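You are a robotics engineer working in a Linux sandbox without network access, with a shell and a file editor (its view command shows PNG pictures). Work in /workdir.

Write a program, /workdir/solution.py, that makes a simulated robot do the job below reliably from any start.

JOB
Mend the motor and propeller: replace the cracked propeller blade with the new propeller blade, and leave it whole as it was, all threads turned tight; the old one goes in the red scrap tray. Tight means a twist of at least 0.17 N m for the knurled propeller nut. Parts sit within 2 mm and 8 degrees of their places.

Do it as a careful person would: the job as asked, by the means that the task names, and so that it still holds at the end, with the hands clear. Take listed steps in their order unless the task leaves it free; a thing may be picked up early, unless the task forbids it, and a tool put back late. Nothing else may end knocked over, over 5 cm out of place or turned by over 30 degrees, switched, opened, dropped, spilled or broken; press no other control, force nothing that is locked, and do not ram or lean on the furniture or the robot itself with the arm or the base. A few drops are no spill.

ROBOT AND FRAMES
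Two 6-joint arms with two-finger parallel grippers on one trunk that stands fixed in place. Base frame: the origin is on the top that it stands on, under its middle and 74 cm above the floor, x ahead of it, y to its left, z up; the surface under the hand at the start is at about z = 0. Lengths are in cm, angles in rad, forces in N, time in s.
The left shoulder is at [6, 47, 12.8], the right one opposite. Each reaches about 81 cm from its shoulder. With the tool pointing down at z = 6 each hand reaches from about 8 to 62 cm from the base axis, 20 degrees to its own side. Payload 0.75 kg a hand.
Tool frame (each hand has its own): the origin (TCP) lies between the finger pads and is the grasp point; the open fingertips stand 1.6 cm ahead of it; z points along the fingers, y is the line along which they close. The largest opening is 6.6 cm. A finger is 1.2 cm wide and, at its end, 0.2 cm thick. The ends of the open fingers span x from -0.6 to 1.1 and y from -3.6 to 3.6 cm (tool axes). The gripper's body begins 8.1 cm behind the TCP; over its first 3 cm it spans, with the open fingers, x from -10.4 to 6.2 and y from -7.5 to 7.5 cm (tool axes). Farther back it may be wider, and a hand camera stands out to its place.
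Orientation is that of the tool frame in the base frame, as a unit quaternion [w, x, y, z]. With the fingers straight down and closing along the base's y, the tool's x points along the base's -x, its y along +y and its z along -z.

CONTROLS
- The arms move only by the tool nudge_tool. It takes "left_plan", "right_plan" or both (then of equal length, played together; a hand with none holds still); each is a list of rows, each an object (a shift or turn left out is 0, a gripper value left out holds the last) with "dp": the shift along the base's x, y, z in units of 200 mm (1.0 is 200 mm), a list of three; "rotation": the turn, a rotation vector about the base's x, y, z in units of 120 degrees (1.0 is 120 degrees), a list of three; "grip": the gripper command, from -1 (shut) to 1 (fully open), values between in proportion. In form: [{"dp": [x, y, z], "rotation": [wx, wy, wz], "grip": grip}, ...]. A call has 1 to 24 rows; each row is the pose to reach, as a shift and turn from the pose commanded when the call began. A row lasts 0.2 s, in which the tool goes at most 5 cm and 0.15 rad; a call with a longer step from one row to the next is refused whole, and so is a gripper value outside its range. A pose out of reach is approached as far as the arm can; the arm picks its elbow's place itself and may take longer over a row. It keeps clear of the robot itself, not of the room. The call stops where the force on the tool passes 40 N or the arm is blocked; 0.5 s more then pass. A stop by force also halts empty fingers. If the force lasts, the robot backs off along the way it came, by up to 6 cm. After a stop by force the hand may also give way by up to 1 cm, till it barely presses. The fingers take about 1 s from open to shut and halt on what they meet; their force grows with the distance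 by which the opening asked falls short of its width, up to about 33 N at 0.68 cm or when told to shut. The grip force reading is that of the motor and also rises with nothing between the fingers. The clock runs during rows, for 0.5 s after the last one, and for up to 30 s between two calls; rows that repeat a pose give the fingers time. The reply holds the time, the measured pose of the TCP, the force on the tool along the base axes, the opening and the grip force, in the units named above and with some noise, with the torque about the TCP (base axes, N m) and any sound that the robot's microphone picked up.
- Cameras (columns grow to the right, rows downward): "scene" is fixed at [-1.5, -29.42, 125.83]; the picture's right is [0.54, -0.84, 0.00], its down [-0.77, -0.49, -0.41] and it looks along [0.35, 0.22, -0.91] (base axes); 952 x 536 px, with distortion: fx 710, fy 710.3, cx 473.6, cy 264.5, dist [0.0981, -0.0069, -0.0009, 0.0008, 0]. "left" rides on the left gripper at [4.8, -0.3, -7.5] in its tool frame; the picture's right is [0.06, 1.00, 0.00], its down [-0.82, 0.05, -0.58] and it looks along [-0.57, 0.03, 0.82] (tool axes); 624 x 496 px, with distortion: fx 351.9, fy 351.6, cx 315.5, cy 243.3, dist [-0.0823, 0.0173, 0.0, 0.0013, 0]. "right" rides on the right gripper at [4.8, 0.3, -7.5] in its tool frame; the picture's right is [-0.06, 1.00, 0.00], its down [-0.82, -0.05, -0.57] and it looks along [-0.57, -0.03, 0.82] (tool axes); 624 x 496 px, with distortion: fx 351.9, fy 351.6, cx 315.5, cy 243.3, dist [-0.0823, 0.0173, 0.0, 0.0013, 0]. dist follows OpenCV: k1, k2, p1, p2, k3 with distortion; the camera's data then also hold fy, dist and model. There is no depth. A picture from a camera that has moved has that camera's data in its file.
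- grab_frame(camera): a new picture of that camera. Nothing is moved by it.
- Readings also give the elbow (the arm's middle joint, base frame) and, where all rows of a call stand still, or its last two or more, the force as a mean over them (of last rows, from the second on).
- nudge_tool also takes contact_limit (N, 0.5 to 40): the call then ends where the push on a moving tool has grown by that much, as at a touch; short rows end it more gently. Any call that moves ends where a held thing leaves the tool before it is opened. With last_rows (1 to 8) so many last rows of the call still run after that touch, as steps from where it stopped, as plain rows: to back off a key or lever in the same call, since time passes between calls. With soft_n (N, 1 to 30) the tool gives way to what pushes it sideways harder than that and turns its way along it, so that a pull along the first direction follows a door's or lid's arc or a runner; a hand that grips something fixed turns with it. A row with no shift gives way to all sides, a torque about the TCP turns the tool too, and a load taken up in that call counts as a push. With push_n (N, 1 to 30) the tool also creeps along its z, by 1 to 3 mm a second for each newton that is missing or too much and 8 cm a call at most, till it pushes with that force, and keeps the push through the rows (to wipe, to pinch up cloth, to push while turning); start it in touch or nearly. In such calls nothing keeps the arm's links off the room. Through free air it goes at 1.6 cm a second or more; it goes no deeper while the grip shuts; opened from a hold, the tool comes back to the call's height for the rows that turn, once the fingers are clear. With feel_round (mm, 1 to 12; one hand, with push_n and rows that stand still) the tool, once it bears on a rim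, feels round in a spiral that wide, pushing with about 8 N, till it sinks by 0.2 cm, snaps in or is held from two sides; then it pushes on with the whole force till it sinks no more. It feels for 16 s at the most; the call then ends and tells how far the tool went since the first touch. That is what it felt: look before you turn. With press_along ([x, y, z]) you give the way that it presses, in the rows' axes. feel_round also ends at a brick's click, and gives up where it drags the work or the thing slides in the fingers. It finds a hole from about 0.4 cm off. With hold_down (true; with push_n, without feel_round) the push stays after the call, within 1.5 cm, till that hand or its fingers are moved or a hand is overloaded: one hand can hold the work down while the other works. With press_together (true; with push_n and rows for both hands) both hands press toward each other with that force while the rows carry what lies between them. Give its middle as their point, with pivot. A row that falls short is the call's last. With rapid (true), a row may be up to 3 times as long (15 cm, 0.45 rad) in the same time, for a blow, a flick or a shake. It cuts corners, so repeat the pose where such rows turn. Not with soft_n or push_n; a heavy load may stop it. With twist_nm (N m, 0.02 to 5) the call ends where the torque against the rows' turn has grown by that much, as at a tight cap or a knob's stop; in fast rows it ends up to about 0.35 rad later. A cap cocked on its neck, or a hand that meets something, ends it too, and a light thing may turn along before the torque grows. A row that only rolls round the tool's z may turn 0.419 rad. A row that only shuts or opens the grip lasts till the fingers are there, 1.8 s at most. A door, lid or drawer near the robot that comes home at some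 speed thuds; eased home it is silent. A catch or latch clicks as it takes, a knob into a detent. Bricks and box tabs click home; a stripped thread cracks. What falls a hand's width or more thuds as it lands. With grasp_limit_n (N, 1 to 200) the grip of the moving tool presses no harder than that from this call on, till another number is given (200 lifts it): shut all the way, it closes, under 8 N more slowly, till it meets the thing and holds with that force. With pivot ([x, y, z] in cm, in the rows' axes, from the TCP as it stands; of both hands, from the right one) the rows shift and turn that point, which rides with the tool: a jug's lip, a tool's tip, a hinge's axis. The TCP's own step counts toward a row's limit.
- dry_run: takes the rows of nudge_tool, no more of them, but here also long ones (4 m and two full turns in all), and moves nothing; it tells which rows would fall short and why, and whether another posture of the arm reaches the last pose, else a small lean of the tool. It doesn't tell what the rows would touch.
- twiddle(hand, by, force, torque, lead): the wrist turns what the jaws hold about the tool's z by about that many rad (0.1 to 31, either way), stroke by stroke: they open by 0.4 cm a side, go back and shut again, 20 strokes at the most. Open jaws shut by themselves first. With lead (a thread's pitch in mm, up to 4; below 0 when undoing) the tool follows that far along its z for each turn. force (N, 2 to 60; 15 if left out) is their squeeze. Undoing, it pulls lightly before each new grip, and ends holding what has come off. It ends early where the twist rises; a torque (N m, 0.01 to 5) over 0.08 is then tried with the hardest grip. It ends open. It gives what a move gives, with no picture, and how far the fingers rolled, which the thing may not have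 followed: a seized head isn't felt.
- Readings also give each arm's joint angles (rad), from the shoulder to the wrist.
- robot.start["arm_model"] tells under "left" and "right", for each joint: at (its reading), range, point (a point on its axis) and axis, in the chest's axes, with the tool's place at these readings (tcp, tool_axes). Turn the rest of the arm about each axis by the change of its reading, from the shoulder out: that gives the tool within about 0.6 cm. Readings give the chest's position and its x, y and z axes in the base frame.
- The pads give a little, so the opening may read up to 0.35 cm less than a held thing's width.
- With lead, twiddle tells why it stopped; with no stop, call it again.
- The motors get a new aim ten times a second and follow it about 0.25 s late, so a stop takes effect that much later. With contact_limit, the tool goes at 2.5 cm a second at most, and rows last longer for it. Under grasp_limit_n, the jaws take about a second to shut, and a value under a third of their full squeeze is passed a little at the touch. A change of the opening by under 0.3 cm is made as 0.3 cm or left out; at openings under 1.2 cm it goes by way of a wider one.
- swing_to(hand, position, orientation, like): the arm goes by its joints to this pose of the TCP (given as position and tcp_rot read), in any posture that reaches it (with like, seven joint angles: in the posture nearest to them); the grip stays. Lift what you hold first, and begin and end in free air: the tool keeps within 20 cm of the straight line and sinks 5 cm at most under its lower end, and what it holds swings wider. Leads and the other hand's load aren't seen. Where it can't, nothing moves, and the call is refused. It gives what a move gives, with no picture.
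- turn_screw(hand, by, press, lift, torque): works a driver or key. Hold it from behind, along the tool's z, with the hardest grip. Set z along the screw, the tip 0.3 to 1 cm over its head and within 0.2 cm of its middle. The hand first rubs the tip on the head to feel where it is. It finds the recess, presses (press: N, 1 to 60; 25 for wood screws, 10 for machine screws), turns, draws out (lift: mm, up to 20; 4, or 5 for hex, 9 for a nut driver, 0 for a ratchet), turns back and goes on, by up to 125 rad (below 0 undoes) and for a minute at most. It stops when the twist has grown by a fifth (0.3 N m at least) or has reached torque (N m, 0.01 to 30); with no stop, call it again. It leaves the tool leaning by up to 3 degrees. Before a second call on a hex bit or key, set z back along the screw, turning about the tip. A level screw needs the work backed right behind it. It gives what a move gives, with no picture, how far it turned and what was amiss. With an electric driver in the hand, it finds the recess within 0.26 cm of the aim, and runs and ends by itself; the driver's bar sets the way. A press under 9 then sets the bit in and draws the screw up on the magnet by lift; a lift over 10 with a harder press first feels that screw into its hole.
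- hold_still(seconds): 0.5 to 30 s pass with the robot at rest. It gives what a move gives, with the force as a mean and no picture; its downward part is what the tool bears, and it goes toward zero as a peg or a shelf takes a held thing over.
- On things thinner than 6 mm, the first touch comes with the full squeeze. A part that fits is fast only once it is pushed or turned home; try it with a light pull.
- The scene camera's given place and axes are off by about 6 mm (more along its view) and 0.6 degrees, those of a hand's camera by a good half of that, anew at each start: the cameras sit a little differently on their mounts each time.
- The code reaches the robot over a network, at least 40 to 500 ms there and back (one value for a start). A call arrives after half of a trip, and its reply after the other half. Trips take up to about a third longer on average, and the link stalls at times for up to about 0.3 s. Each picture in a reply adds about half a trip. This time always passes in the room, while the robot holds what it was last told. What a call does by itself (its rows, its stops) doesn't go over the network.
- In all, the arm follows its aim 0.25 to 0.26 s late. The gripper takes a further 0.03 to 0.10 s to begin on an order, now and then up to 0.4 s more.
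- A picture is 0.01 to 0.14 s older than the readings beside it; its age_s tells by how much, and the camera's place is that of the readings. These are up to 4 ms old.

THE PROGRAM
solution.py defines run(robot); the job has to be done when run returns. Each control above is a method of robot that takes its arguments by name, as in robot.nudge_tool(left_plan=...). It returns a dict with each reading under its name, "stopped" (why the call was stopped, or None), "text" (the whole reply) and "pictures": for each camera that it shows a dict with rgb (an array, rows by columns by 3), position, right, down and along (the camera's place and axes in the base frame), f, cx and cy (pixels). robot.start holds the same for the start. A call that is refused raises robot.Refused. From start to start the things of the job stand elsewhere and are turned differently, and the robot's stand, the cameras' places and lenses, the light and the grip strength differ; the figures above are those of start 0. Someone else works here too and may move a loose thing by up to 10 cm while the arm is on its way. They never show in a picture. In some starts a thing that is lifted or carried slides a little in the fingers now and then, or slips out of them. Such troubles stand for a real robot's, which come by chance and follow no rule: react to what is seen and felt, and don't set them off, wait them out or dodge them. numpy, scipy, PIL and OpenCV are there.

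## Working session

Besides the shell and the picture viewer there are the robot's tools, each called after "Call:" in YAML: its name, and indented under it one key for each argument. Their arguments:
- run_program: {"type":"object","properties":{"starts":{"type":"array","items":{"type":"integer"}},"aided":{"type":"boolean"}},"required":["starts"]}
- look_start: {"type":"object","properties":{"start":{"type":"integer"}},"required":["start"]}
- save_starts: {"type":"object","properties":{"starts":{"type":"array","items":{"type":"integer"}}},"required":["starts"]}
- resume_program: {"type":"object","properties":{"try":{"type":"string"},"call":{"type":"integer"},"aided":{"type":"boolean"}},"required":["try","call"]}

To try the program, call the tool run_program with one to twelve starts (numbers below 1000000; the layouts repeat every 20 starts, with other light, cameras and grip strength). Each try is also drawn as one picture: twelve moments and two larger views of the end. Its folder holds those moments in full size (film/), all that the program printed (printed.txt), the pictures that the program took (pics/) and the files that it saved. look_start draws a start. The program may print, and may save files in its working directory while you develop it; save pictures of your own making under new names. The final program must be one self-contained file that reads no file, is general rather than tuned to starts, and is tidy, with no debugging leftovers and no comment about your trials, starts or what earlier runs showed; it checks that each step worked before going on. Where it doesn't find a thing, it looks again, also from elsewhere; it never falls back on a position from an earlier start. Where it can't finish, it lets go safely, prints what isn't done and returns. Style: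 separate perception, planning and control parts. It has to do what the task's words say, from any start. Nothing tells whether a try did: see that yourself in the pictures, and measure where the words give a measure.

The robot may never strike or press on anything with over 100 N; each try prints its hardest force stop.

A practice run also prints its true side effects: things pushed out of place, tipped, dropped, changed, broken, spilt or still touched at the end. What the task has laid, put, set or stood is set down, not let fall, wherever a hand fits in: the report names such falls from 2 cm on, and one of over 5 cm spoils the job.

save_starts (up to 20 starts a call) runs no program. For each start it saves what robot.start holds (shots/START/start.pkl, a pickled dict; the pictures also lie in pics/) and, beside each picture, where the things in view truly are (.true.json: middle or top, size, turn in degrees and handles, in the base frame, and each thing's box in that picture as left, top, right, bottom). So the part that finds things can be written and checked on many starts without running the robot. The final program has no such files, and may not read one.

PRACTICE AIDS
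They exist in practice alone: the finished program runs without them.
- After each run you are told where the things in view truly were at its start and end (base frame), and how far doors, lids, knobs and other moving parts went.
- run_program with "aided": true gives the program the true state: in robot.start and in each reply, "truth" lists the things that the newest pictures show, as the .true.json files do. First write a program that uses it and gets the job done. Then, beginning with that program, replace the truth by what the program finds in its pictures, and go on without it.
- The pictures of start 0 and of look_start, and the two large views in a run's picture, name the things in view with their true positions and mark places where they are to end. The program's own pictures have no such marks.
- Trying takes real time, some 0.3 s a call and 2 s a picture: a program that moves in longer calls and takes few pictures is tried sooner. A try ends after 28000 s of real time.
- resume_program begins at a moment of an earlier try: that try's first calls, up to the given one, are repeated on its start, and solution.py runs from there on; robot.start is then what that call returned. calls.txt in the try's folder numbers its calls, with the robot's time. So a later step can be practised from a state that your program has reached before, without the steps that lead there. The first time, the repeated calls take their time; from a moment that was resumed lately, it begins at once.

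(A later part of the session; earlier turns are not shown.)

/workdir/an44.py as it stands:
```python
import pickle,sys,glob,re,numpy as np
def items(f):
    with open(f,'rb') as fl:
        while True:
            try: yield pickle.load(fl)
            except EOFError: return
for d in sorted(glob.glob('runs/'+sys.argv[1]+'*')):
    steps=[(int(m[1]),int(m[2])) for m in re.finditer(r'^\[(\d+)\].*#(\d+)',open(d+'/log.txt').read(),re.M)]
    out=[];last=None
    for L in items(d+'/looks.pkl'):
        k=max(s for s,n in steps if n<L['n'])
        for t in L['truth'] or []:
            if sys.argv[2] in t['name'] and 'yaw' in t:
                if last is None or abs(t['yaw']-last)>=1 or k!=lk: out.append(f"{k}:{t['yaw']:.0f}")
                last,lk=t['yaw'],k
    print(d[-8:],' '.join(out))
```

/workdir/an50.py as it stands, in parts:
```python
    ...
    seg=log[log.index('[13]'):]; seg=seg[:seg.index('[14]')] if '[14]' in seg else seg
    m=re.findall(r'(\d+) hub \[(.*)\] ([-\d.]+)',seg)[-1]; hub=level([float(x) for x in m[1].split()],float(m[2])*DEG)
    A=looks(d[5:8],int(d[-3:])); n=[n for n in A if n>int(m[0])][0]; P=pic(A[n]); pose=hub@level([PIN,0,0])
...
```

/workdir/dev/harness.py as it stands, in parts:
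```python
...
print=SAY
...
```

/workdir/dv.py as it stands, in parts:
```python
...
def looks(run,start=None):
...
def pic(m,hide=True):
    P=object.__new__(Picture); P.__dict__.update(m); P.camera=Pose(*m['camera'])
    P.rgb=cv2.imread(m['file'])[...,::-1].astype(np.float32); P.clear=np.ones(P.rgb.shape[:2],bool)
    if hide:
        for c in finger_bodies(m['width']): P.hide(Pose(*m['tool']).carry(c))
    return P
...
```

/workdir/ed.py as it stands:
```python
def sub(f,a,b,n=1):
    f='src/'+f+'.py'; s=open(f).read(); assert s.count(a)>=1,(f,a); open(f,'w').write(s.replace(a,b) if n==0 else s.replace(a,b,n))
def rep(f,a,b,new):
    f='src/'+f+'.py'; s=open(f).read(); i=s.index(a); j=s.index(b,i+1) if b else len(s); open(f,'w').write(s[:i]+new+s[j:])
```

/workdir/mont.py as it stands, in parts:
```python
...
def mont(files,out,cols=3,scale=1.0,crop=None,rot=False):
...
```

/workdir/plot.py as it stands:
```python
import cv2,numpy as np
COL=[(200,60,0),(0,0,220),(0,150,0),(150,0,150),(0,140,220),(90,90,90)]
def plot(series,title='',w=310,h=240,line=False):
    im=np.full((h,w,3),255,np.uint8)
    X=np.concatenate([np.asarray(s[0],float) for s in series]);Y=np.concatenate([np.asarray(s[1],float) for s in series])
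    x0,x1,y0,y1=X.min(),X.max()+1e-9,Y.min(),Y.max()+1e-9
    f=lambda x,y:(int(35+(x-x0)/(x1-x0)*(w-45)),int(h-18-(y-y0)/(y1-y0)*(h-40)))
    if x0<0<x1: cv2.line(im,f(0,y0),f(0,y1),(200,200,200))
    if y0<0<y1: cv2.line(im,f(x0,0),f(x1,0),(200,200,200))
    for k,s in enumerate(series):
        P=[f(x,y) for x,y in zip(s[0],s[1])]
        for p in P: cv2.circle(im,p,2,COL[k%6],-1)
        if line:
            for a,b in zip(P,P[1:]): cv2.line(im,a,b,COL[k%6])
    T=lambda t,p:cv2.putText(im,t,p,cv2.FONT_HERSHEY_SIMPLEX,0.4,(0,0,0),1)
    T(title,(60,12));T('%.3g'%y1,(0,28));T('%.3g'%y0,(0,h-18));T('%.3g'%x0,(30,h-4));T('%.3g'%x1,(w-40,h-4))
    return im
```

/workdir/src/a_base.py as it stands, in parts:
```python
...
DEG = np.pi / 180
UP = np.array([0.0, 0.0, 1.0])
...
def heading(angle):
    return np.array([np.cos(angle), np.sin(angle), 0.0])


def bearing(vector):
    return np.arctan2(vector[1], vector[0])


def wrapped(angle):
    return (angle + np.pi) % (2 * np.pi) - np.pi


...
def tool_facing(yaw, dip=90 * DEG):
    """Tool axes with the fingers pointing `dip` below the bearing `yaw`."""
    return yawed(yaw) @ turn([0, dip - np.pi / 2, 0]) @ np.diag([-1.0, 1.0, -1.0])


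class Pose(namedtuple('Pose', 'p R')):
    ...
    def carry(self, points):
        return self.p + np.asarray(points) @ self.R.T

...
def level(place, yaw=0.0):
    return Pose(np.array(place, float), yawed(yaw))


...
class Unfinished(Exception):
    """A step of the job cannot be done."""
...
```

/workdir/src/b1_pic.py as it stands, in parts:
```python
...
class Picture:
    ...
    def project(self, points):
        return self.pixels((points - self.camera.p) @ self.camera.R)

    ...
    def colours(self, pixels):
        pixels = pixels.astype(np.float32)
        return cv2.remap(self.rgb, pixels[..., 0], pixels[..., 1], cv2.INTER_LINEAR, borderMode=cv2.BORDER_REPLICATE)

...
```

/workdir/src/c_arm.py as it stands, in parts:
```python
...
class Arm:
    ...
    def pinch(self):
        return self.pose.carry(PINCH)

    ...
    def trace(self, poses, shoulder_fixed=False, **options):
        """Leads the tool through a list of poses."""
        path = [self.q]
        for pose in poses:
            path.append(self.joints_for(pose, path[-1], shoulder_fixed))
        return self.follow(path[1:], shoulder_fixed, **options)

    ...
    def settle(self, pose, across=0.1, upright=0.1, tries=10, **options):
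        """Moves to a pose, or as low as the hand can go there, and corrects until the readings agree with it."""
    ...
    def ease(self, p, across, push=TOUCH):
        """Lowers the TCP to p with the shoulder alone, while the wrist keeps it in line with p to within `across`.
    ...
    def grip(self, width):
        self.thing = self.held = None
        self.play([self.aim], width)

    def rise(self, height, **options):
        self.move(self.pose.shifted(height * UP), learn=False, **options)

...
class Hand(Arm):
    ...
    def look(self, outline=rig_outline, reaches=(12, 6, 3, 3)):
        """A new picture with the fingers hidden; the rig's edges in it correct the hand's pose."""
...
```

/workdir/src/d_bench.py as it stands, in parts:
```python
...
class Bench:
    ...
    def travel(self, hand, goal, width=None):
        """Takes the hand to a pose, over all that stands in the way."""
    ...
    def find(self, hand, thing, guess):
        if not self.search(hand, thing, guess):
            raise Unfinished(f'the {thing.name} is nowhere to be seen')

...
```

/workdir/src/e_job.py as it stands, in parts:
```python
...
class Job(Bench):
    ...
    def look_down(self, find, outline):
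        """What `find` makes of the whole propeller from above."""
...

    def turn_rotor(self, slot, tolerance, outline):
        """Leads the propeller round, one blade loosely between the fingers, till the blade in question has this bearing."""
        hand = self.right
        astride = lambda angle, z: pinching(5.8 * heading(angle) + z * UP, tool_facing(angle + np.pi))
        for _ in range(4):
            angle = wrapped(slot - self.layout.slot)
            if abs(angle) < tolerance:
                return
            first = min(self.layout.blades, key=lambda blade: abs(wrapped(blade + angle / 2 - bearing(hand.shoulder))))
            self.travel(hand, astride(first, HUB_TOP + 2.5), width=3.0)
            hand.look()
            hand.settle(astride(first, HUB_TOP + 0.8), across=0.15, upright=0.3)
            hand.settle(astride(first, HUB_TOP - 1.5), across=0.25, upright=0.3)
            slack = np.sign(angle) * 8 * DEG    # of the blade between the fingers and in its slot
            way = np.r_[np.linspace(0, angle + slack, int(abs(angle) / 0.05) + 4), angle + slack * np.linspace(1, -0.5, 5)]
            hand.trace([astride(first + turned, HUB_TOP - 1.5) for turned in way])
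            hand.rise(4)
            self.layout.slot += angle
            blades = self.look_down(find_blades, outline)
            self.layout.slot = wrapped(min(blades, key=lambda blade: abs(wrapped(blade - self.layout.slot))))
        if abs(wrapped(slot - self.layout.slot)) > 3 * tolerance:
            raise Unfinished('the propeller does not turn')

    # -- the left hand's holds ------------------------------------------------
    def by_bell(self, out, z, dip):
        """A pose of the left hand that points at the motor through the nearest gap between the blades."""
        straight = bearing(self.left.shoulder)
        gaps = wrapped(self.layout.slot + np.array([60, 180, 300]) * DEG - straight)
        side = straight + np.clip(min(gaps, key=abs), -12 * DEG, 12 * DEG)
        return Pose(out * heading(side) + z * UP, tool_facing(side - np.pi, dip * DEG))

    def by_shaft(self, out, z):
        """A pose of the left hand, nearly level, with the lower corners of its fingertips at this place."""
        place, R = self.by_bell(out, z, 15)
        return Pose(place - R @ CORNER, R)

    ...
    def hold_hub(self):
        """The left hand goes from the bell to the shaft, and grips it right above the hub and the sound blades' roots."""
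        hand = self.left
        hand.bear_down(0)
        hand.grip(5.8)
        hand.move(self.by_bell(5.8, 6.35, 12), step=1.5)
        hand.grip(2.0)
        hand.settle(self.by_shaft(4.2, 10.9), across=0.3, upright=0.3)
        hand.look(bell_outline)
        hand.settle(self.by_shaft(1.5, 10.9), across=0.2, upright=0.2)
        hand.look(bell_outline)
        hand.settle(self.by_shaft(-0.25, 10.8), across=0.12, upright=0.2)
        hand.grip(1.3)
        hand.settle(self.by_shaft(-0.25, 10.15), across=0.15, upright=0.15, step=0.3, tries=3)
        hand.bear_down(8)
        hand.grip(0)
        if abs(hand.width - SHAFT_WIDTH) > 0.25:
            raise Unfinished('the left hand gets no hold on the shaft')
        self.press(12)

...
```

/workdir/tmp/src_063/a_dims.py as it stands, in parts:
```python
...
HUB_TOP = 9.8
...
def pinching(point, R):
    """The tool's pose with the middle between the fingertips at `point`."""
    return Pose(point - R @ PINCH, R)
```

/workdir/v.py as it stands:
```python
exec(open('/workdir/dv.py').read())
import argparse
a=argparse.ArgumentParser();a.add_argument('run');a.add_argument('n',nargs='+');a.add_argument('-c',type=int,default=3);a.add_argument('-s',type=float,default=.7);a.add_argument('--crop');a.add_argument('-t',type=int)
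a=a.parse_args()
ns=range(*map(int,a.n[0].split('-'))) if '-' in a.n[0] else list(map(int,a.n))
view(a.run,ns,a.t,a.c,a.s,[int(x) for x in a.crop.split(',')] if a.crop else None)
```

View /workdir/tmp/m.png

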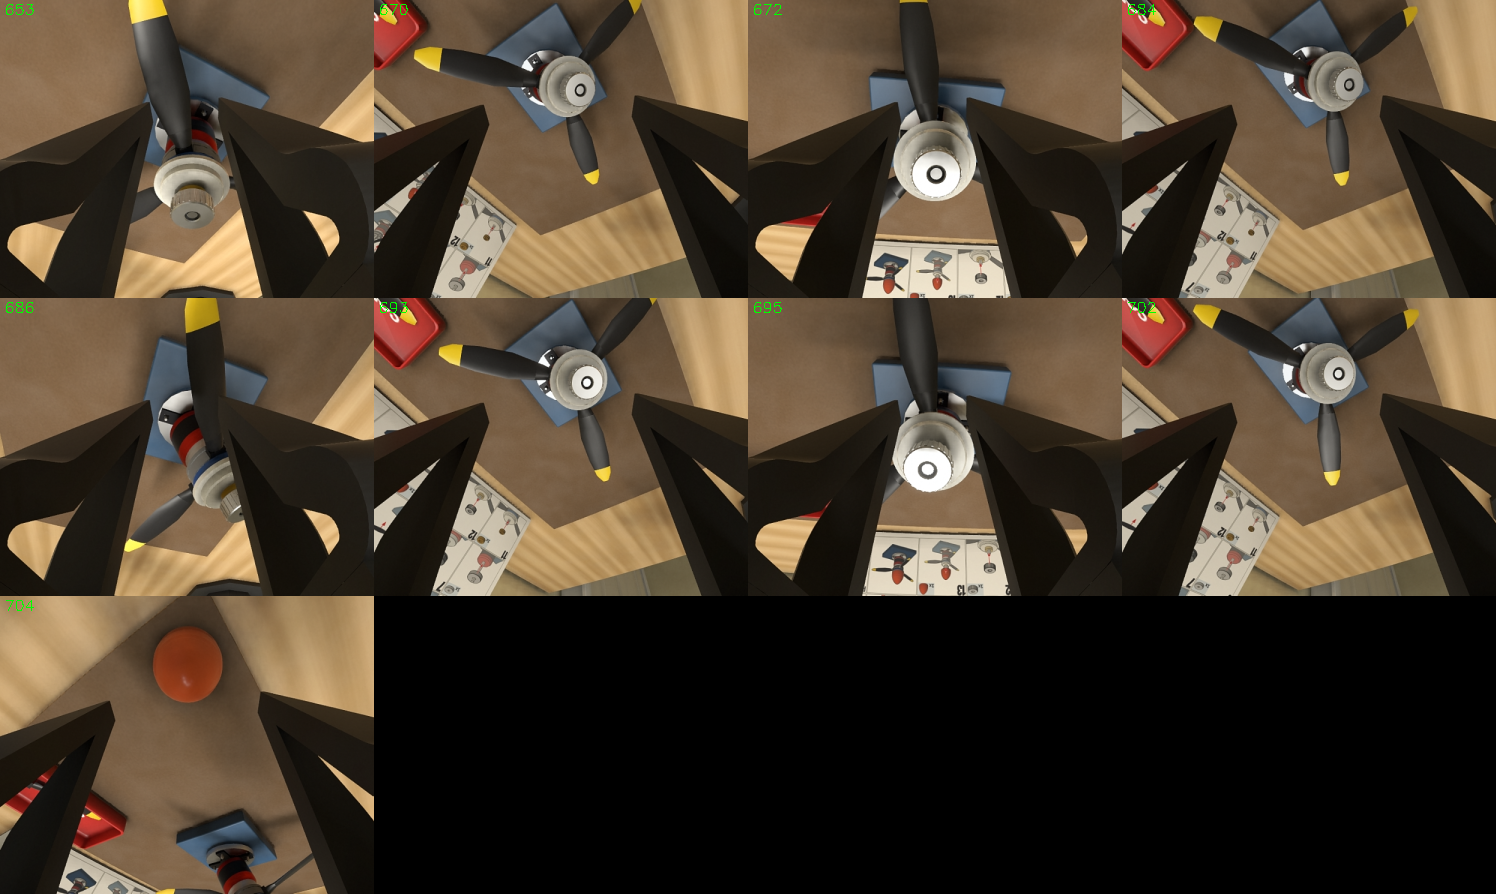

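```bash
cd /workdir; python3 an44.py 073 "grey propeller hub" | cut -c1-260; grep -h " hub \[" runs/073_start160/log.txt; sed -n '/^\[21\]/,$p' runs/073_start153/log.txt | cut -c1-200; sed -n '/^\[11\]/,$p' runs/073_start152/log.txt | cut -c1-200
```

```text
start152 0:-180 1:-180 2:-180 3:-180 3:-63 4:-63 4:-67 5:-65 6:-65 6:-66 7:-66 8:-66 9:-66 10:-65 11:-65 11:-66 11:-63 11:-64
start153 0:-180 1:-180 2:-180 2:180 3:180 3:-61 4:-61 5:-60 5:-61 6:-61 6:-60 7:-60 8:-60 9:-60 10:-60 11:-61 11:-60 11:-59 12:-59 12:-57 14:-56 15:-56 16:-56 17:-56 18:-56 18:-57 18:-60 20:-61 20:-177 21:-177 21:-176 21:-177 21:-176 21:-175 21:-174 21:-173
start154 0:180 1:180 2:180 2:-180 3:-180 3:-63 4:-63 4:-66 5:-64 6:-64 6:-65 7:-65 8:-65 9:-65 10:-64 11:-64 11:-65 12:-65 12:-63 14:-62 15:-62 16:-62 17:-62 17:-52 18:-58 18:-57 18:-54 20:-55 20:-97 20:-61 21:-61
start155 0:180 1:180 2:180 3:180 3:-61 4:-61 5:-60 6:-60 6:-59 7:-59 8:-59 9:-59 10:-59 11:-59 12:-59 12:-54 14:-53 15:-53 16:-53 17:-53 18:-54 18:-53 18:-51 20:-52 20:-178 21:-178 21:-179
start156 0:-180 1:-180 2:-180 3:-180 3:-64 4:-64 4:-68 5:-64 6:-64 6:-65 7:-65 8:-64 8:-65 9:-65 10:-63 11:-63 11:-64 12:-64 12:-65 12:-63 14:-61 15:-61 16:-61 17:-61 17:-57 18:-57 18:-56 18:-55 20:-55 20:-96 20:-61 21:-61
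start157 0:180 1:180 2:180 3:180 3:-62 4:-62 4:-63 5:-62 6:-62 6:-61 7:-61 8:-61 9:-61 10:-61 11:-61 11:-57 12:-57 14:-57 15:-57 16:-57 17:-57 17:-55 18:-54 18:-55 18:-59 20:-60 20:-177 21:-177
start158 0:180 1:180 2:180 2:-180 2:180 3:180 3:-64 4:-64 5:-62 6:-62 6:-60 7:-60 8:-60 9:-60 10:-59 11:-59 11:-60 11:-61 11:-60 12:-60 14:-60 15:-60 16:-60 16:-59 17:-59 18:-57 18:-56 18:-52 20:-53 20:-152 20:-176 21:-176 21:-175
start159 0:-180 1:-180 2:-180 3:-180 3:-67 4:-67 4:-66 5:-66 6:-66 6:-65 7:-65 8:-65 9:-65 10:-65 11:-64 11:-65 11:-64 12:-64 14:-62 15:-62 16:-62 17:-62 17:-66 18:-62 18:-63 18:-62 18:-60 20:-60 20:-179 21:-179
start160 0:180 1:180 2:180 3:180 3:-61 4:-61 5:-60 6:-60 6:-59 7:-59 8:-59 9:-59 10:-59 11:-59 11:-60 12:-60 12:-59 12:-55 14:-52 15:-52 16:-52 17:-52 18:-53 18:-51 20:-51 20:-164 20:-177 20:-168 20:177 21:177 21:178 21:153 21:152 21:160 21:143
start161 0:-180 1:-180 2:-180 3:-180 3:-63 4:-63 5:-62 6:-62 6:-63 7:-63 8:-63 9:-63 10:-62 11:-63 11:-62 12:-62 14:-63 15:-63 16:-63 17:-63 17:-62 18:-60 18:-61 18:-63 20:-63 20:-177 21:-177 21:-176
start162 0:180 1:180 2:180 3:180 3:-64 4:-64 4:-69 5:-66 6:-66 6:-67 7:-67 8:-67 9:-67 10:-66 11:-66 11:-67 11:-69 12:-68 12:-69 12:-70 14:-72 15:-72 16:-72 17:-72 17:-75 18:-67 18:-68 20:-70 20:-178 21:-178
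start163 0:-180 1:-180 2:-180 3:-180 3:-67 4:-67 4:-70 5:-66 6:-66 7:-66 8:-66 9:-66 10:-66 11:-64 11:-65 11:-64 12:-64 12:-62 14:-57 15:-57 16:-57 17:-57 17:-53 18:-61 18:-60 18:-59 18:-57 20:-58 20:-155 20:-175 21:-175 21:-179 21:-177 21:-178 21:-166 21:-167
   T  | or bell [0.  0.  8.8] y-90 t0 | rey hub [0.  0.  9.2] y180 t0 | blade [-16.8 -18.8   0.3] y-91 t5 | blade [3.1 5.3 9.3] y60 t1 | d blade [-6.1  0.   9.3] y-180 t1
   T  | or bell [-0.1  0.2  8.8] y31 t0 | rey hub [0.  0.2 9.2] y-59 t0 | blade [-16.8 -18.8   0.3] y-91 t5 | blade [2.9 5.5 9.1] y61 t4 | blade [-6.2 -0.1  9.1] y-177 t4 | d blade [ 3.1 -5.   9.1] y-58 t5
   275 hub [-0.02  0.13  9.8 ] -58.3
   278 hub [-0.03  0.13  9.8 ] -58.55
   T  | or bell [-0.1  0.2  8.8] y31 t1 | rey hub [-0.1  0.2  9.2] y-60 t1 | blade [-16.8 -18.8   0.3] y-91 t5 | blade [2.7 5.6 9.2] y62 t3 | blade [-6.3  0.3  9.2] y179 t3 | d blade [ 11.9 -19.5   1.9] y98 t5
   340 hub [-0.06  0.13  9.8 ] -59.28
   342 hub [-0.09  0.15  9.8 ] -58.94
   T  | or bell [-0.1  0.3  8.8] y32 t1 | rey hub [-0.2  0.2  9.2] y-55 t1 | blade [ 3.2 -4.9  9.1] y-57 t4 | blade [2.2 5.9 9.3] y67 t2 | blade [-6.3 -0.5  9.2] y-173 t2 | d blade [ 11.9 -19.5   1.9] y98 t5
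   T  | or bell [-0.1  0.2  8.8] y33 t0 | rey hub [-0.1  0.2  9.2] y-52 t0 | blade [ 3.7 -4.7  9.1] y-53 t4 | blade [2.1 5.9 9.1] y70 t4 | blade [-6.2 -0.5  9.1] y-174 t4 | d blade [ 11.9 -19.5   1.9] y98 t5
   T  | or bell [-0.1  0.2  8.8] y33 t0 | rey hub [-0.1  0.2  9.2] y-52 t0 | blade [ 3.7 -4.6  9.2] y-52 t3 | blade [2.1 5.9 9.2] y70 t3 | blade [-6.1 -0.5  9.2] y-174 t3 | d blade [ 11.9 -19.5   1.9] y98 t5
[21] put on the spinner #695 t1175 p74
   697 see spinner 3 (array([ -9.05, -23.8 ,   1.25]), 0)
   699 see spinner 1 (array([ -9.06, -23.79,   1.25]), 0)
   705 ease False err [-0.14 -0.04  0.82] push 6.73 pinch [ -9.33 -24.06   1.38]
   705 floor [-0.01 -0.02  0.09]
   708 grip r 4.54
   712 held [ 0.18 -0.    2.09] [-118.    -0.3    0. ] shaft [-0.01  0.02 13.  ]
   720 ease False err [ 0.05 -0.01  1.51] push 3.87 thing [ 0.05  0.01 11.86]
   721 bear 0 [4.4 7.3 5.9]
   723 held [ 0.18 -0.02  2.1 ] [-117.8   -1.    -0.1] shaft [-0.01  0.02 13.  ]
   734 ease False err [0.02 0.06 1.44] push 5.69 thing [ 0.01  0.07 11.78]
   735 bear 0 [3.  2.8 4.4]
   737 held [ 0.18 -0.01  2.09] [-118.    -0.2   -0. ] shaft [-0.01  0.02 13.  ]
   744 ease False err [-0.04  0.1   1.72] push 3.99 thing [-0.01  0.06 12.07]
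   745 bear 0 [3.  4.8 2.1]
   747 held [0.4  0.18 2.08] [-117.8   -0.7   -0.4] shaft [-0.01  0.02 13.  ]
   756 ease False err [-0.01  0.13  1.71] push 3.68 thing [-0.05  0.21 12.06]
   757 bear 0 [5.3 8.9 6.7]
   759 held [0.47 0.2  2.08] [-117.8   -0.2    1.8] shaft [-0.01  0.02 13.  ]
   768 ease False err [0.04 0.1  1.75] push 4.9 thing [ 0.1  -0.04 12.1 ]
   769 bear 0 [1.7 4.5 4. ]
   771 held [0.43 0.19 2.11] [-118.2   -0.7    1.6] shaft [-0.01  0.02 13.  ]
   782 ease False err [ 0.03 -0.02  1.56] push 4.31 thing [-0.08  0.13 11.9 ]
   783 bear 0 [2.  2.7 4.2]
Trying again: the spinner does not snap on.
   lost spinner [-0.07  0.12 11.9 ] 4.6 # 783
   789 ease False err [0.05 0.09 2.49] push 11.21 thing [ -8.99 -23.95   2.18]
   T  | blade [-6.2 -0.7  9.3] y-173 t1 | blade [ 3.5 -5.   9.3] y-55 t1 | blade [2.5 5.6 9.3] y65 t1 | b plate [-0.1  0.  10.1] y-92 t0 | k plate [-0.1  0.  10.9] y-94 t0 | led nut [ 0.   0.  12.5] y
   793 see spinner 3 (array([ -8.52, -23.6 ,   1.24]), 0)
   795 see spinner 3 (array([ -8.54, -23.6 ,   1.25]), 0)
   797 see spinner 1 (array([ -8.45, -23.66,   1.25]), 0)
   802 ease False err [-0.08 -0.07  0.83] push 7.39 pinch [ -8.66 -23.94   1.38]
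   802 floor [-0.01 -0.02  0.09]
   809 grip r 4.54
   813 held [-0.14 -0.01  1.95] [-117.9   -0.2    1.1] shaft [-0.01  0.02 13.  ]
   824 ease False err [0.05 0.08 0.59] push 5.28 thing [ 0.03  0.07 10.95]
  HEARD 830 snap
   830 ease False err [0.08 0.18 0.46] push 17.43 thing [ 0.08  0.17 10.81]
   831 bear 0 [3.7 7.3 7.2]
   835 on motor spinner [ 0.05  0.04 10.98]
   T  | or bell [0.1 0.2 8.8] y-87 t0 | rey hub [0.1 0.1 9.2] y-173 t0 | blade [-6.  -0.7  9.3] y-172 t1 | blade [ 3.6 -4.8  9.3] y-54 t1 | blade [2.5 5.7 9.3] y66 t1 | d blade [12.5 -0.6  1.9] y68 t5
[22] take the hands away #835 t1381 p88
END #836 t1385 p88
[11] scrap the cracked blade #276 t418 p31
   279 hub [-0.11  0.21  9.8 ] -64.81
   281 hub [-0.05  0.18  9.8 ] -64.37
   287 grip r 1.4
  STOP 296 stopped in row 2 (right hand): the held thing left the tool; the commanded pose 
Trying again: a part has slipped out of the fingers.
   lost cracked blade [ 0.45 -1.18 15.41] 0.0 # 296
   297 bear 12 [-0.3 -1.8 15.8]
   302 see cracked blade 20 (array([ 9.9 , -5.12,  2.09]), -153)
   304 see end of the blade 20 (array([ 4.37, -8.17,  2.07]), -158)
FAILED 11 304 NoRoom('there is no room for the hand') drive:2034|attempt:1404|attempt:1401|_rec2:2050|recover:1419|retrieve:1439|drag_free:1325|close_in:1294|grasp_for:814|best_of:739
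```

```bash
cd /workdir; for d in runs/063* runs/070* runs/073*; do python3 - $d <<'E'
import sys,re
d=sys.argv[1]; log=open(d+'/log.txt').read()
def seg(name):
    i=log.find('] '+name)
    if i<0: return ''
    j=log.find('\n[',i); return log[i:j if j>0 else None]
a,b,f=seg('take off the spinner'),seg('put on the spinner'),seg('fit the new')
ez=lambda s:[ (float(m[2].split()[2]),float(m[1])) for m in re.finditer(r'push ([-\d.]+) thing \[(.*)\]',s)]
print(d[5:8],d[-3:],re.findall(r'grip r (\S+)',a),[z for z,_ in ez(a)],'|',re.findall(r'grip r (\S+)',b)[:2],re.findall(r'held \[(.*?)\]',b)[:1],[z for z,_ in ez(b)][:4],'| fit',ez(f))
E
done
```

```text
063 120 ['4.9'] [1.46] | ['4.65'] ['0.05 0.03 2.12'] [10.87, 10.71] | fit [(10.26, -0.12)]
063 121 ['4.89'] [1.4] | ['4.65'] [' 0.15 -0.07  2.12'] [10.85, 10.71] | fit [(10.3, 1.16)]
063 122 ['4.92'] [1.4] | ['4.66'] ['-0.05  0.04  2.06'] [10.92, 10.78] | fit [(10.23, 2.21)]
063 123 ['4.9'] [1.44] | ['4.65'] ['-0.08 -0.01  2.06'] [11.17, 10.49] | fit [(10.6, 3.86), (10.23, 0.87)]
063 124 ['4.9'] [1.26] | ['4.58'] ['-0.13 -0.03  2.17'] [10.89, 10.73] | fit [(10.3, 4.94)]
063 125 ['4.88'] [1.47] | ['4.66'] ['0.03 0.05 2.03'] [10.93, 10.81] | fit [(10.31, 0.51)]
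063 126 ['4.91'] [1.42] | ['4.67'] ['-0.08  0.04  2.08'] [11.07, 10.71] | fit [(10.29, -0.35)]
063 127 ['4.9'] [1.43] | ['4.65'] ['-0.04  0.04  2.1 '] [11.25, 10.75] | fit [(10.27, 0.4)]
063 128 ['4.9'] [1.43] | ['4.65'] ['-0.07  0.02  2.1 '] [11.15, 10.71] | fit [(10.72, 4.04), (10.24, 2.04)]
063 129 ['4.9'] [1.43] | ['4.67'] ['-0.08  0.05  2.  '] [10.95, 10.8] | fit [(10.26, 2.41)]
063 130 ['4.86'] [1.28] | ['4.67'] ['0.01 0.04 2.13'] [10.84, 10.74] | fit [(10.31, 0.02)]
063 131 ['4.88'] [1.27] | ['4.65'] [' 0.01 -0.01  2.04'] [11.16, 10.81] | fit [(10.3, 7.08)]
070 140 ['4.9'] [1.44] | ['4.66'] [' 0.03 -0.08  2.1 '] [11.16, 10.78] | fit [(10.27, 0.63)]
070 141 ['4.9'] [1.4] | ['4.66'] [' 0.06 -0.08  2.03'] [10.87, 10.72] | fit [(10.22, 1.66)]
070 142 ['4.88'] [1.47] | ['4.66'] [' 0.04 -0.06  2.1 '] [11.12, 10.74] | fit [(10.28, 1.21)]
070 143 ['4.86'] [1.36] | ['4.58'] ['-0.04 -0.04  2.04'] [10.87, 10.73] | fit [(10.21, 1.13)]
070 144 ['4.91'] [1.39] | ['4.68'] [' 0.02 -0.08  2.05'] [10.89, 10.77] | fit [(10.31, -0.11)]
070 145 ['4.9'] [1.48] | ['4.66'] ['0.08 0.04 2.07'] [10.86, 10.74] | fit [(10.3, 4.58)]
070 146 ['4.88'] [1.43] | ['4.65'] ['-0.01 -0.09  2.02'] [10.95, 10.84] | fit [(10.26, 3.26)]
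070 147 ['4.9'] [1.48] | ['4.65'] [' 0.07 -0.08  2.12'] [10.9, 10.74] | fit [(10.72, 5.27), (10.27, 0.41)]
070 148 ['4.9'] [1.41] | ['4.67'] ['-0.03  0.02  2.13'] [11.01, 10.69] | fit [(10.64, 5.35), (10.28, -0.02)]
070 149 ['4.9'] [1.4] | ['4.67'] ['-0.01  0.06  2.07'] [11.41, 10.97, 10.83] | fit [(1.1, 4.25), (10.29, 1.65)]
070 150 ['4.9'] [1.46] | ['4.65'] ['-0.09 -0.01  2.07'] [10.85, 10.66] | fit [(10.25, 2.56)]
070 151 ['4.87'] [1.32] | [] [] [] | fit [(10.6, 4.44), (10.24, 2.26)]
073 152 ['4.89'] [1.41] | [] [] [] | fit []
073 153 ['4.91'] [1.5] | ['4.54', '4.54'] [' 0.18 -0.    2.09'] [11.86, 11.78, 12.07, 12.06] | fit [(10.29, 2.67)]
073 154 ['4.88'] [1.42] | ['4.65'] ['-0.03  0.04  2.  '] [11.29, 10.47] | fit [(10.33, 4.09)]
073 155 ['4.9'] [1.4] | ['4.66'] ['-0.01 -0.02  2.11'] [10.89, 10.71] | fit [(10.37, 4.88)]
073 156 ['4.9'] [1.41] | ['4.65'] ['-0.02  0.02  2.12'] [11.13, 10.68] | fit [(10.27, 1.59)]
073 157 ['4.9'] [1.3] | ['4.65'] ['-0.06  0.04  2.05'] [10.93, 10.79] | fit [(11.41, 4.39), (11.18, 7.34), (10.29, -0.41)]
073 158 ['4.9'] [1.41] | ['4.65'] [' 0.05 -0.03  2.1 '] [11.25, 10.65] | fit [(10.3, 1.12)]
073 159 ['4.86'] [1.36] | ['4.64'] ['-0.06  0.02  2.14'] [10.84, 10.68] | fit [(10.3, -0.53)]
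073 160 ['4.9'] [1.44] | ['4.67', '4.67'] ['-0.07  0.01  2.05'] [12.81, 1.06, 10.25, 10.25] | fit [(10.31, 1.65)]
073 161 ['4.9'] [1.44] | ['4.67'] ['-0.06 -0.07  2.06'] [10.88, 10.7] | fit [(10.24, 2.0)]
073 162 ['4.86'] [1.42] | ['4.62'] ['-0.07 -0.04  2.07'] [10.86, 10.73] | fit [(10.31, 1.99)]
073 163 ['4.87'] [1.41] | ['4.52', '4.53'] ['0.35 0.23 1.98'] [12.01, 10.59, 10.29, 10.34] | fit [(10.71, 4.32), (10.28, 1.61)]
```

```bash
cd /workdir; sed -n '/^\[12\]/,/^\[14\]/p' runs/073_start157/log.txt | cut -c1-260; n=$(grep "^\[12\]" runs/073_start157/log.txt | sed 's/.*#\([0-9]*\).*/\1/'); python3 v.py 073 $((n+15))-$((n+110)) -t 157 -c 3 -s 1.3 --crop 150,0,470,260
```

```text
[12] fit the new blade #322 t564 p40
   327 see new blade 3 (array([-16.59, -12.07,   0.88]), -91)
   329 see new blade 3 (array([-16.58, -12.04,   0.88]), -91)
   333 see new blade 1 (array([-16.57, -11.95,   0.88]), -91)
   337 ease False err [-0.12 -0.05  1.02] push 7.74 pinch [-16.71 -12.6    0.28]
   337 floor [0.01 0.04 0.24]
   343 grip r 1.02
   347 jump [-0.5   0.11  0.  ] [0.71 0.84]
   347 hub [-0.08  0.16  9.8 ] -57.28
   350 UNSETTLED [0.08 0.14 0.26] [3.8 4.3 2.1]
   351 hub [-0.08  0.16  9.8 ] -57.12
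   385 ease False err [ 0.08 -0.01  1.07] push 4.39 thing [ 0.74 -0.96 11.41]
   389 hub [-0.06  0.18  9.8 ] -56.96
   397 ease False err [ 0.05 -0.04  0.86] push 7.34 thing [ 0.73 -1.   11.18]
   401 hub [0.01 0.18 9.8 ] -56.72
   423 ease True err [-0.05  0.03 -0.03] push -0.41 thing [ 0.74 -1.   10.29]
   427 grip r 0.0
   436 ease False err [-0.03 -0.04  0.35] push 6.81 pinch [ 0.72 -1.01 10.1 ]
   T  | or bell [-0.1  0.3  8.8] y30 t1 | rey hub [-0.1  0.3  9.2] y-57 t1 | blade [ 3.3 -4.8  9.1] y-57 t5 | blade [2.8 5.7 9.2] y61 t2 | blade [-6.2 -0.2  9.3] y-175 t2 | d blade [ 11.4 -19.5   1.9] y96 t5
[13] let go of the hub #439 t735 p48
   441 bear 0 [-0.1 -1.  -2.1]
[14] put on the hub plate #449 t759 p48
```

View /workdir/tmp/m.png

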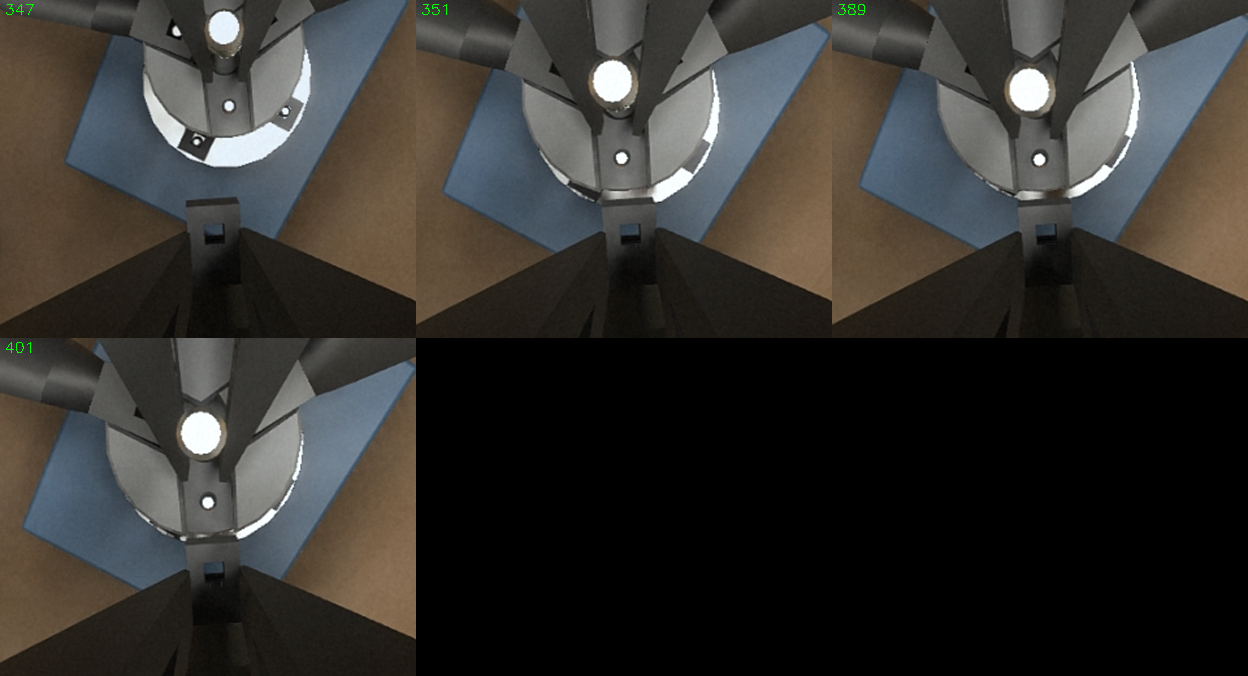

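```bash
cd /workdir; cat > an51.py <<'E'
exec(open('dv.py').read())
import re
ims=[]
for d in sorted(glob.glob('runs/073*')):
    log=open(d+'/log.txt').read()
    if '[12]' not in log: continue
    seg=log[log.index('[12]'):]
    m=re.findall(r'(\d+) hub \[(.*)\] ([-\d.]+)',seg)[1]; hub=level([float(x) for x in m[1].split()],float(m[2])*DEG)
    A=looks(d[5:8],int(d[-3:])); P=pic(A[int(m[0])])
    k=100; xs=np.arange(-1.5,2.3,1/k); ys=np.arange(-1.8,1.8,1/k)
    G=np.stack(np.meshgrid(xs,ys,[0.15],indexing='ij'),-1)[:,:,0]
    im=P.colours(P.project(hub.carry(G)))[...,::-1]; im=np.ascontiguousarray((255*(im/255)**0.6).astype(np.uint8))
    for x,c in((0,(0,0,255)),(0.76,(0,255,0))): cv2.line(im,(0,int((x+1.5)*k)),(60,int((x+1.5)*k)),c,1);cv2.line(im,(300,int((x+1.5)*k)),(360,int((x+1.5)*k)),c,1)
    cv2.putText(im,d[-3:],(4,14),cv2.FONT_HERSHEY_SIMPLEX,0.5,(0,255,0),1); ims.append(im)
mont(ims,'tmp/m.png',4)
E
python3 an51.py
```

```text
(no output)
```

View /workdir/tmp/m.png

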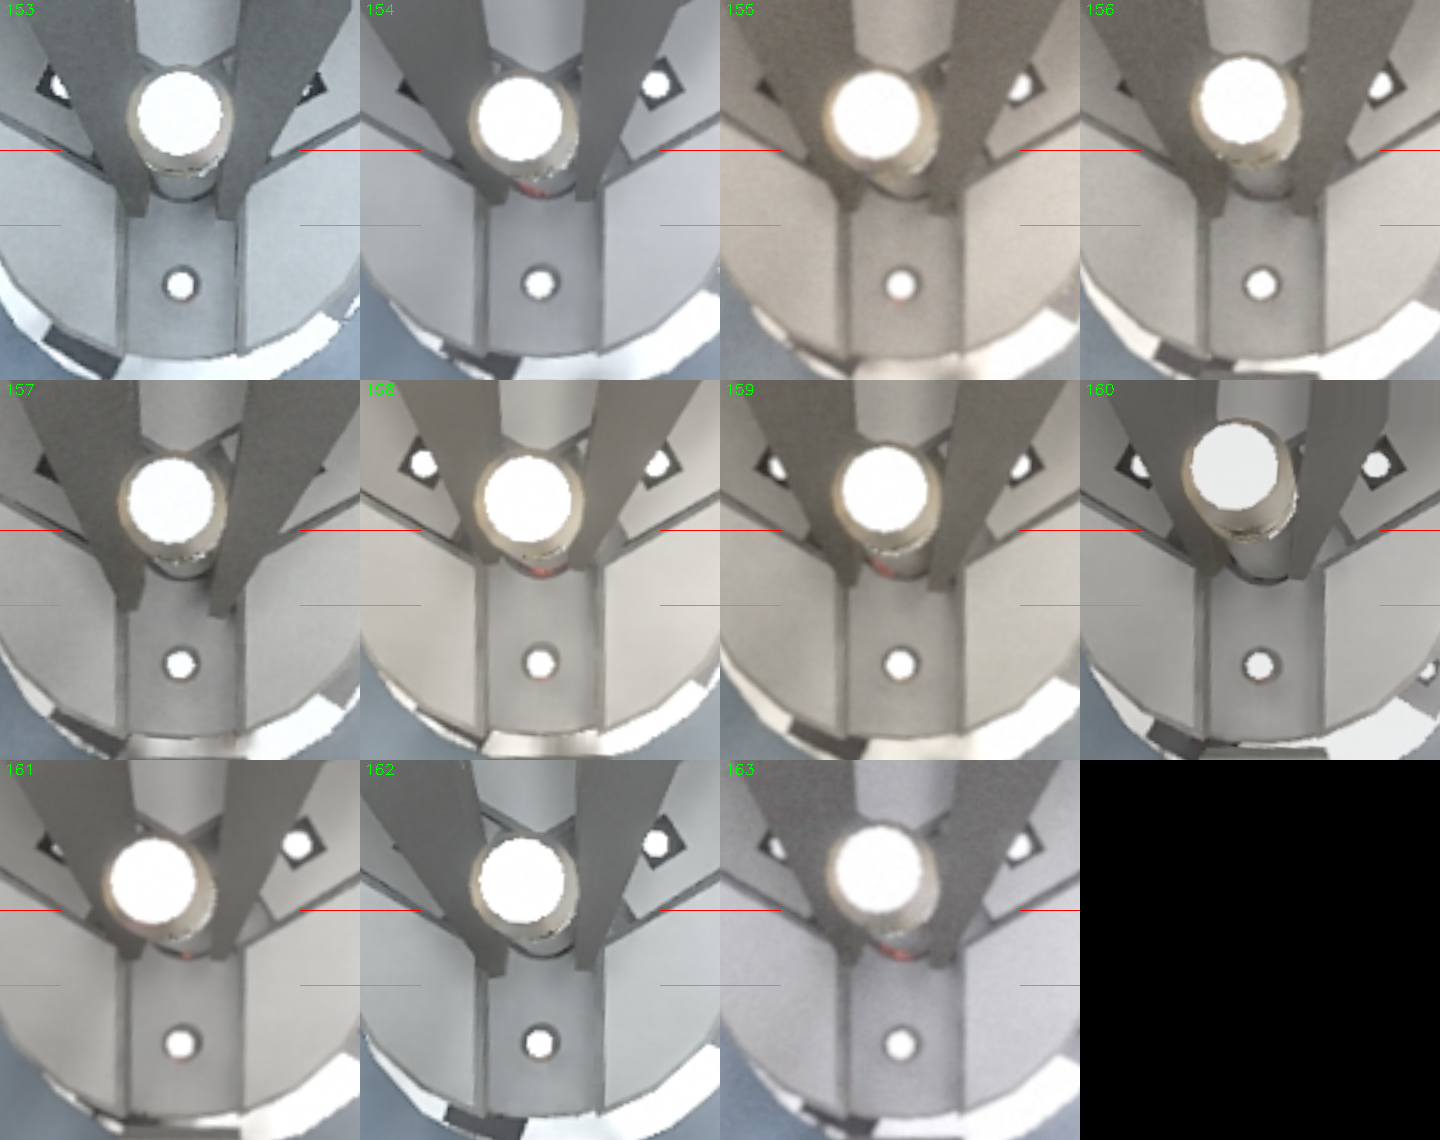

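```bash
cd /workdir; python3 - <<'E'
exec(open('ed.py').read())
sub('e_job',"self.by_shaft(-0.25, 10.8)","self.by_shaft(-0.08, 10.8)")
sub('e_job',"self.by_shaft(-0.25, 10.15)","self.by_shaft(-0.08, 10.15)")
rep('e_job',"    def turn_rotor(self","    # -- the left hand's holds",'''    def turn_rotor(self, slot, tolerance, outline):
        """Turns the propeller till the blade in question has this bearing."""
        for allowed in (1, 1, 2, 3, 3):
            blades = self.look_down(find_blades, outline)
            self.layout.slot = wrapped(min(blades, key=lambda blade: abs(wrapped(blade - self.layout.slot))))
            angle = wrapped(slot - self.layout.slot)
            if abs(angle) < allowed * tolerance:
                return
            self.lead_round(angle)
        raise Unfinished('the propeller does not turn')

    def lead_round(self, angle):
        """Leads the propeller round with one blade loosely between the fingers, unless they meet it on their way down."""
        hand = self.right
        first = min(self.layout.blades, key=lambda blade: abs(wrapped(blade + angle / 2 - bearing(hand.shoulder))))
        astride = lambda turned, up: pinching(5.8 * heading(first + turned) + (HUB_TOP + up) * UP,
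                                              tool_facing(first + turned + np.pi))
        self.travel(hand, astride(0, 2.5), width=4.4)
        hand.look()
        hand.settle(astride(0, 0.6), across=0.15, upright=0.3)
        hand.ease(astride(0, -1.3).p, 0.3, 4.5)
        if hand.pinch[2] < HUB_TOP - 1.1:
            hand.grip(3.0)
            slack = np.sign(angle) * 9 * DEG    # of the blade between the fingers and in its slot
            way = np.r_[np.linspace(0, angle + slack, int(abs(angle) / 0.05) + 4), angle + slack * np.linspace(1, -0.3, 5)]
            hand.trace([astride(turned, -1.5) for turned in way])
            hand.grip(4.4)
            self.layout.slot += angle
        hand.rise(4)

''')
E
grep -n "def find_blades" -A22 src/b2_rig.py
```

```text
78:def find_blades(picture):
79-    """The bearings of the rotor's three blades, from their yellow tips, or None."""
80-    bearings, fan = np.arange(360) * DEG, np.array([heading(angle) for angle in np.arange(360) * DEG])
81-    pixels = picture.project(np.linspace(10.6, 11.2, 5)[:, None, None] * fan + 9.4 * UP)
82-    yellow = (is_yellow(picture.tone(picture.colours(pixels))) * picture.shows(pixels)).mean(0)
83-    tips = np.convolve(np.tile(yellow.reshape(3, 120).sum(0), 3), np.hanning(9), 'same')[120:240]
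84-    return bearings[tips.argmax()::120] if tips.max() > 3 else None
85-
86-
87-def find_cracked(picture):
88-    """The bearing of the rotor blade that shows white cracks, or None."""
89-    streaks, blades = {}, find_blades(picture)
90-    if blades is None:
91-        return None
92-    for angle in blades:
93-        foil = np.stack(np.meshgrid(np.arange(3.5, 9.8, 0.04), np.arange(-0.6, 0.6, 0.04), [9.5]), -1)[:, :, 0]
94-        pixels = picture.project(foil @ yawed(angle).T)
95-        light = picture.tone(picture.colours(pixels))[2].astype(np.float32)
96-        thin = cv2.morphologyEx(light, cv2.MORPH_TOPHAT, np.ones((1, 13)))
97-        streaks[wrapped(angle)] = ((thin > 0.25) * picture.shows(pixels)).mean()
98-    cracked, other = sorted(streaks, key=streaks.get, reverse=True)[:2]
99-    return cracked if streaks[cracked] > max(0.05, 1.6 * streaks[other]) else None
100-
```

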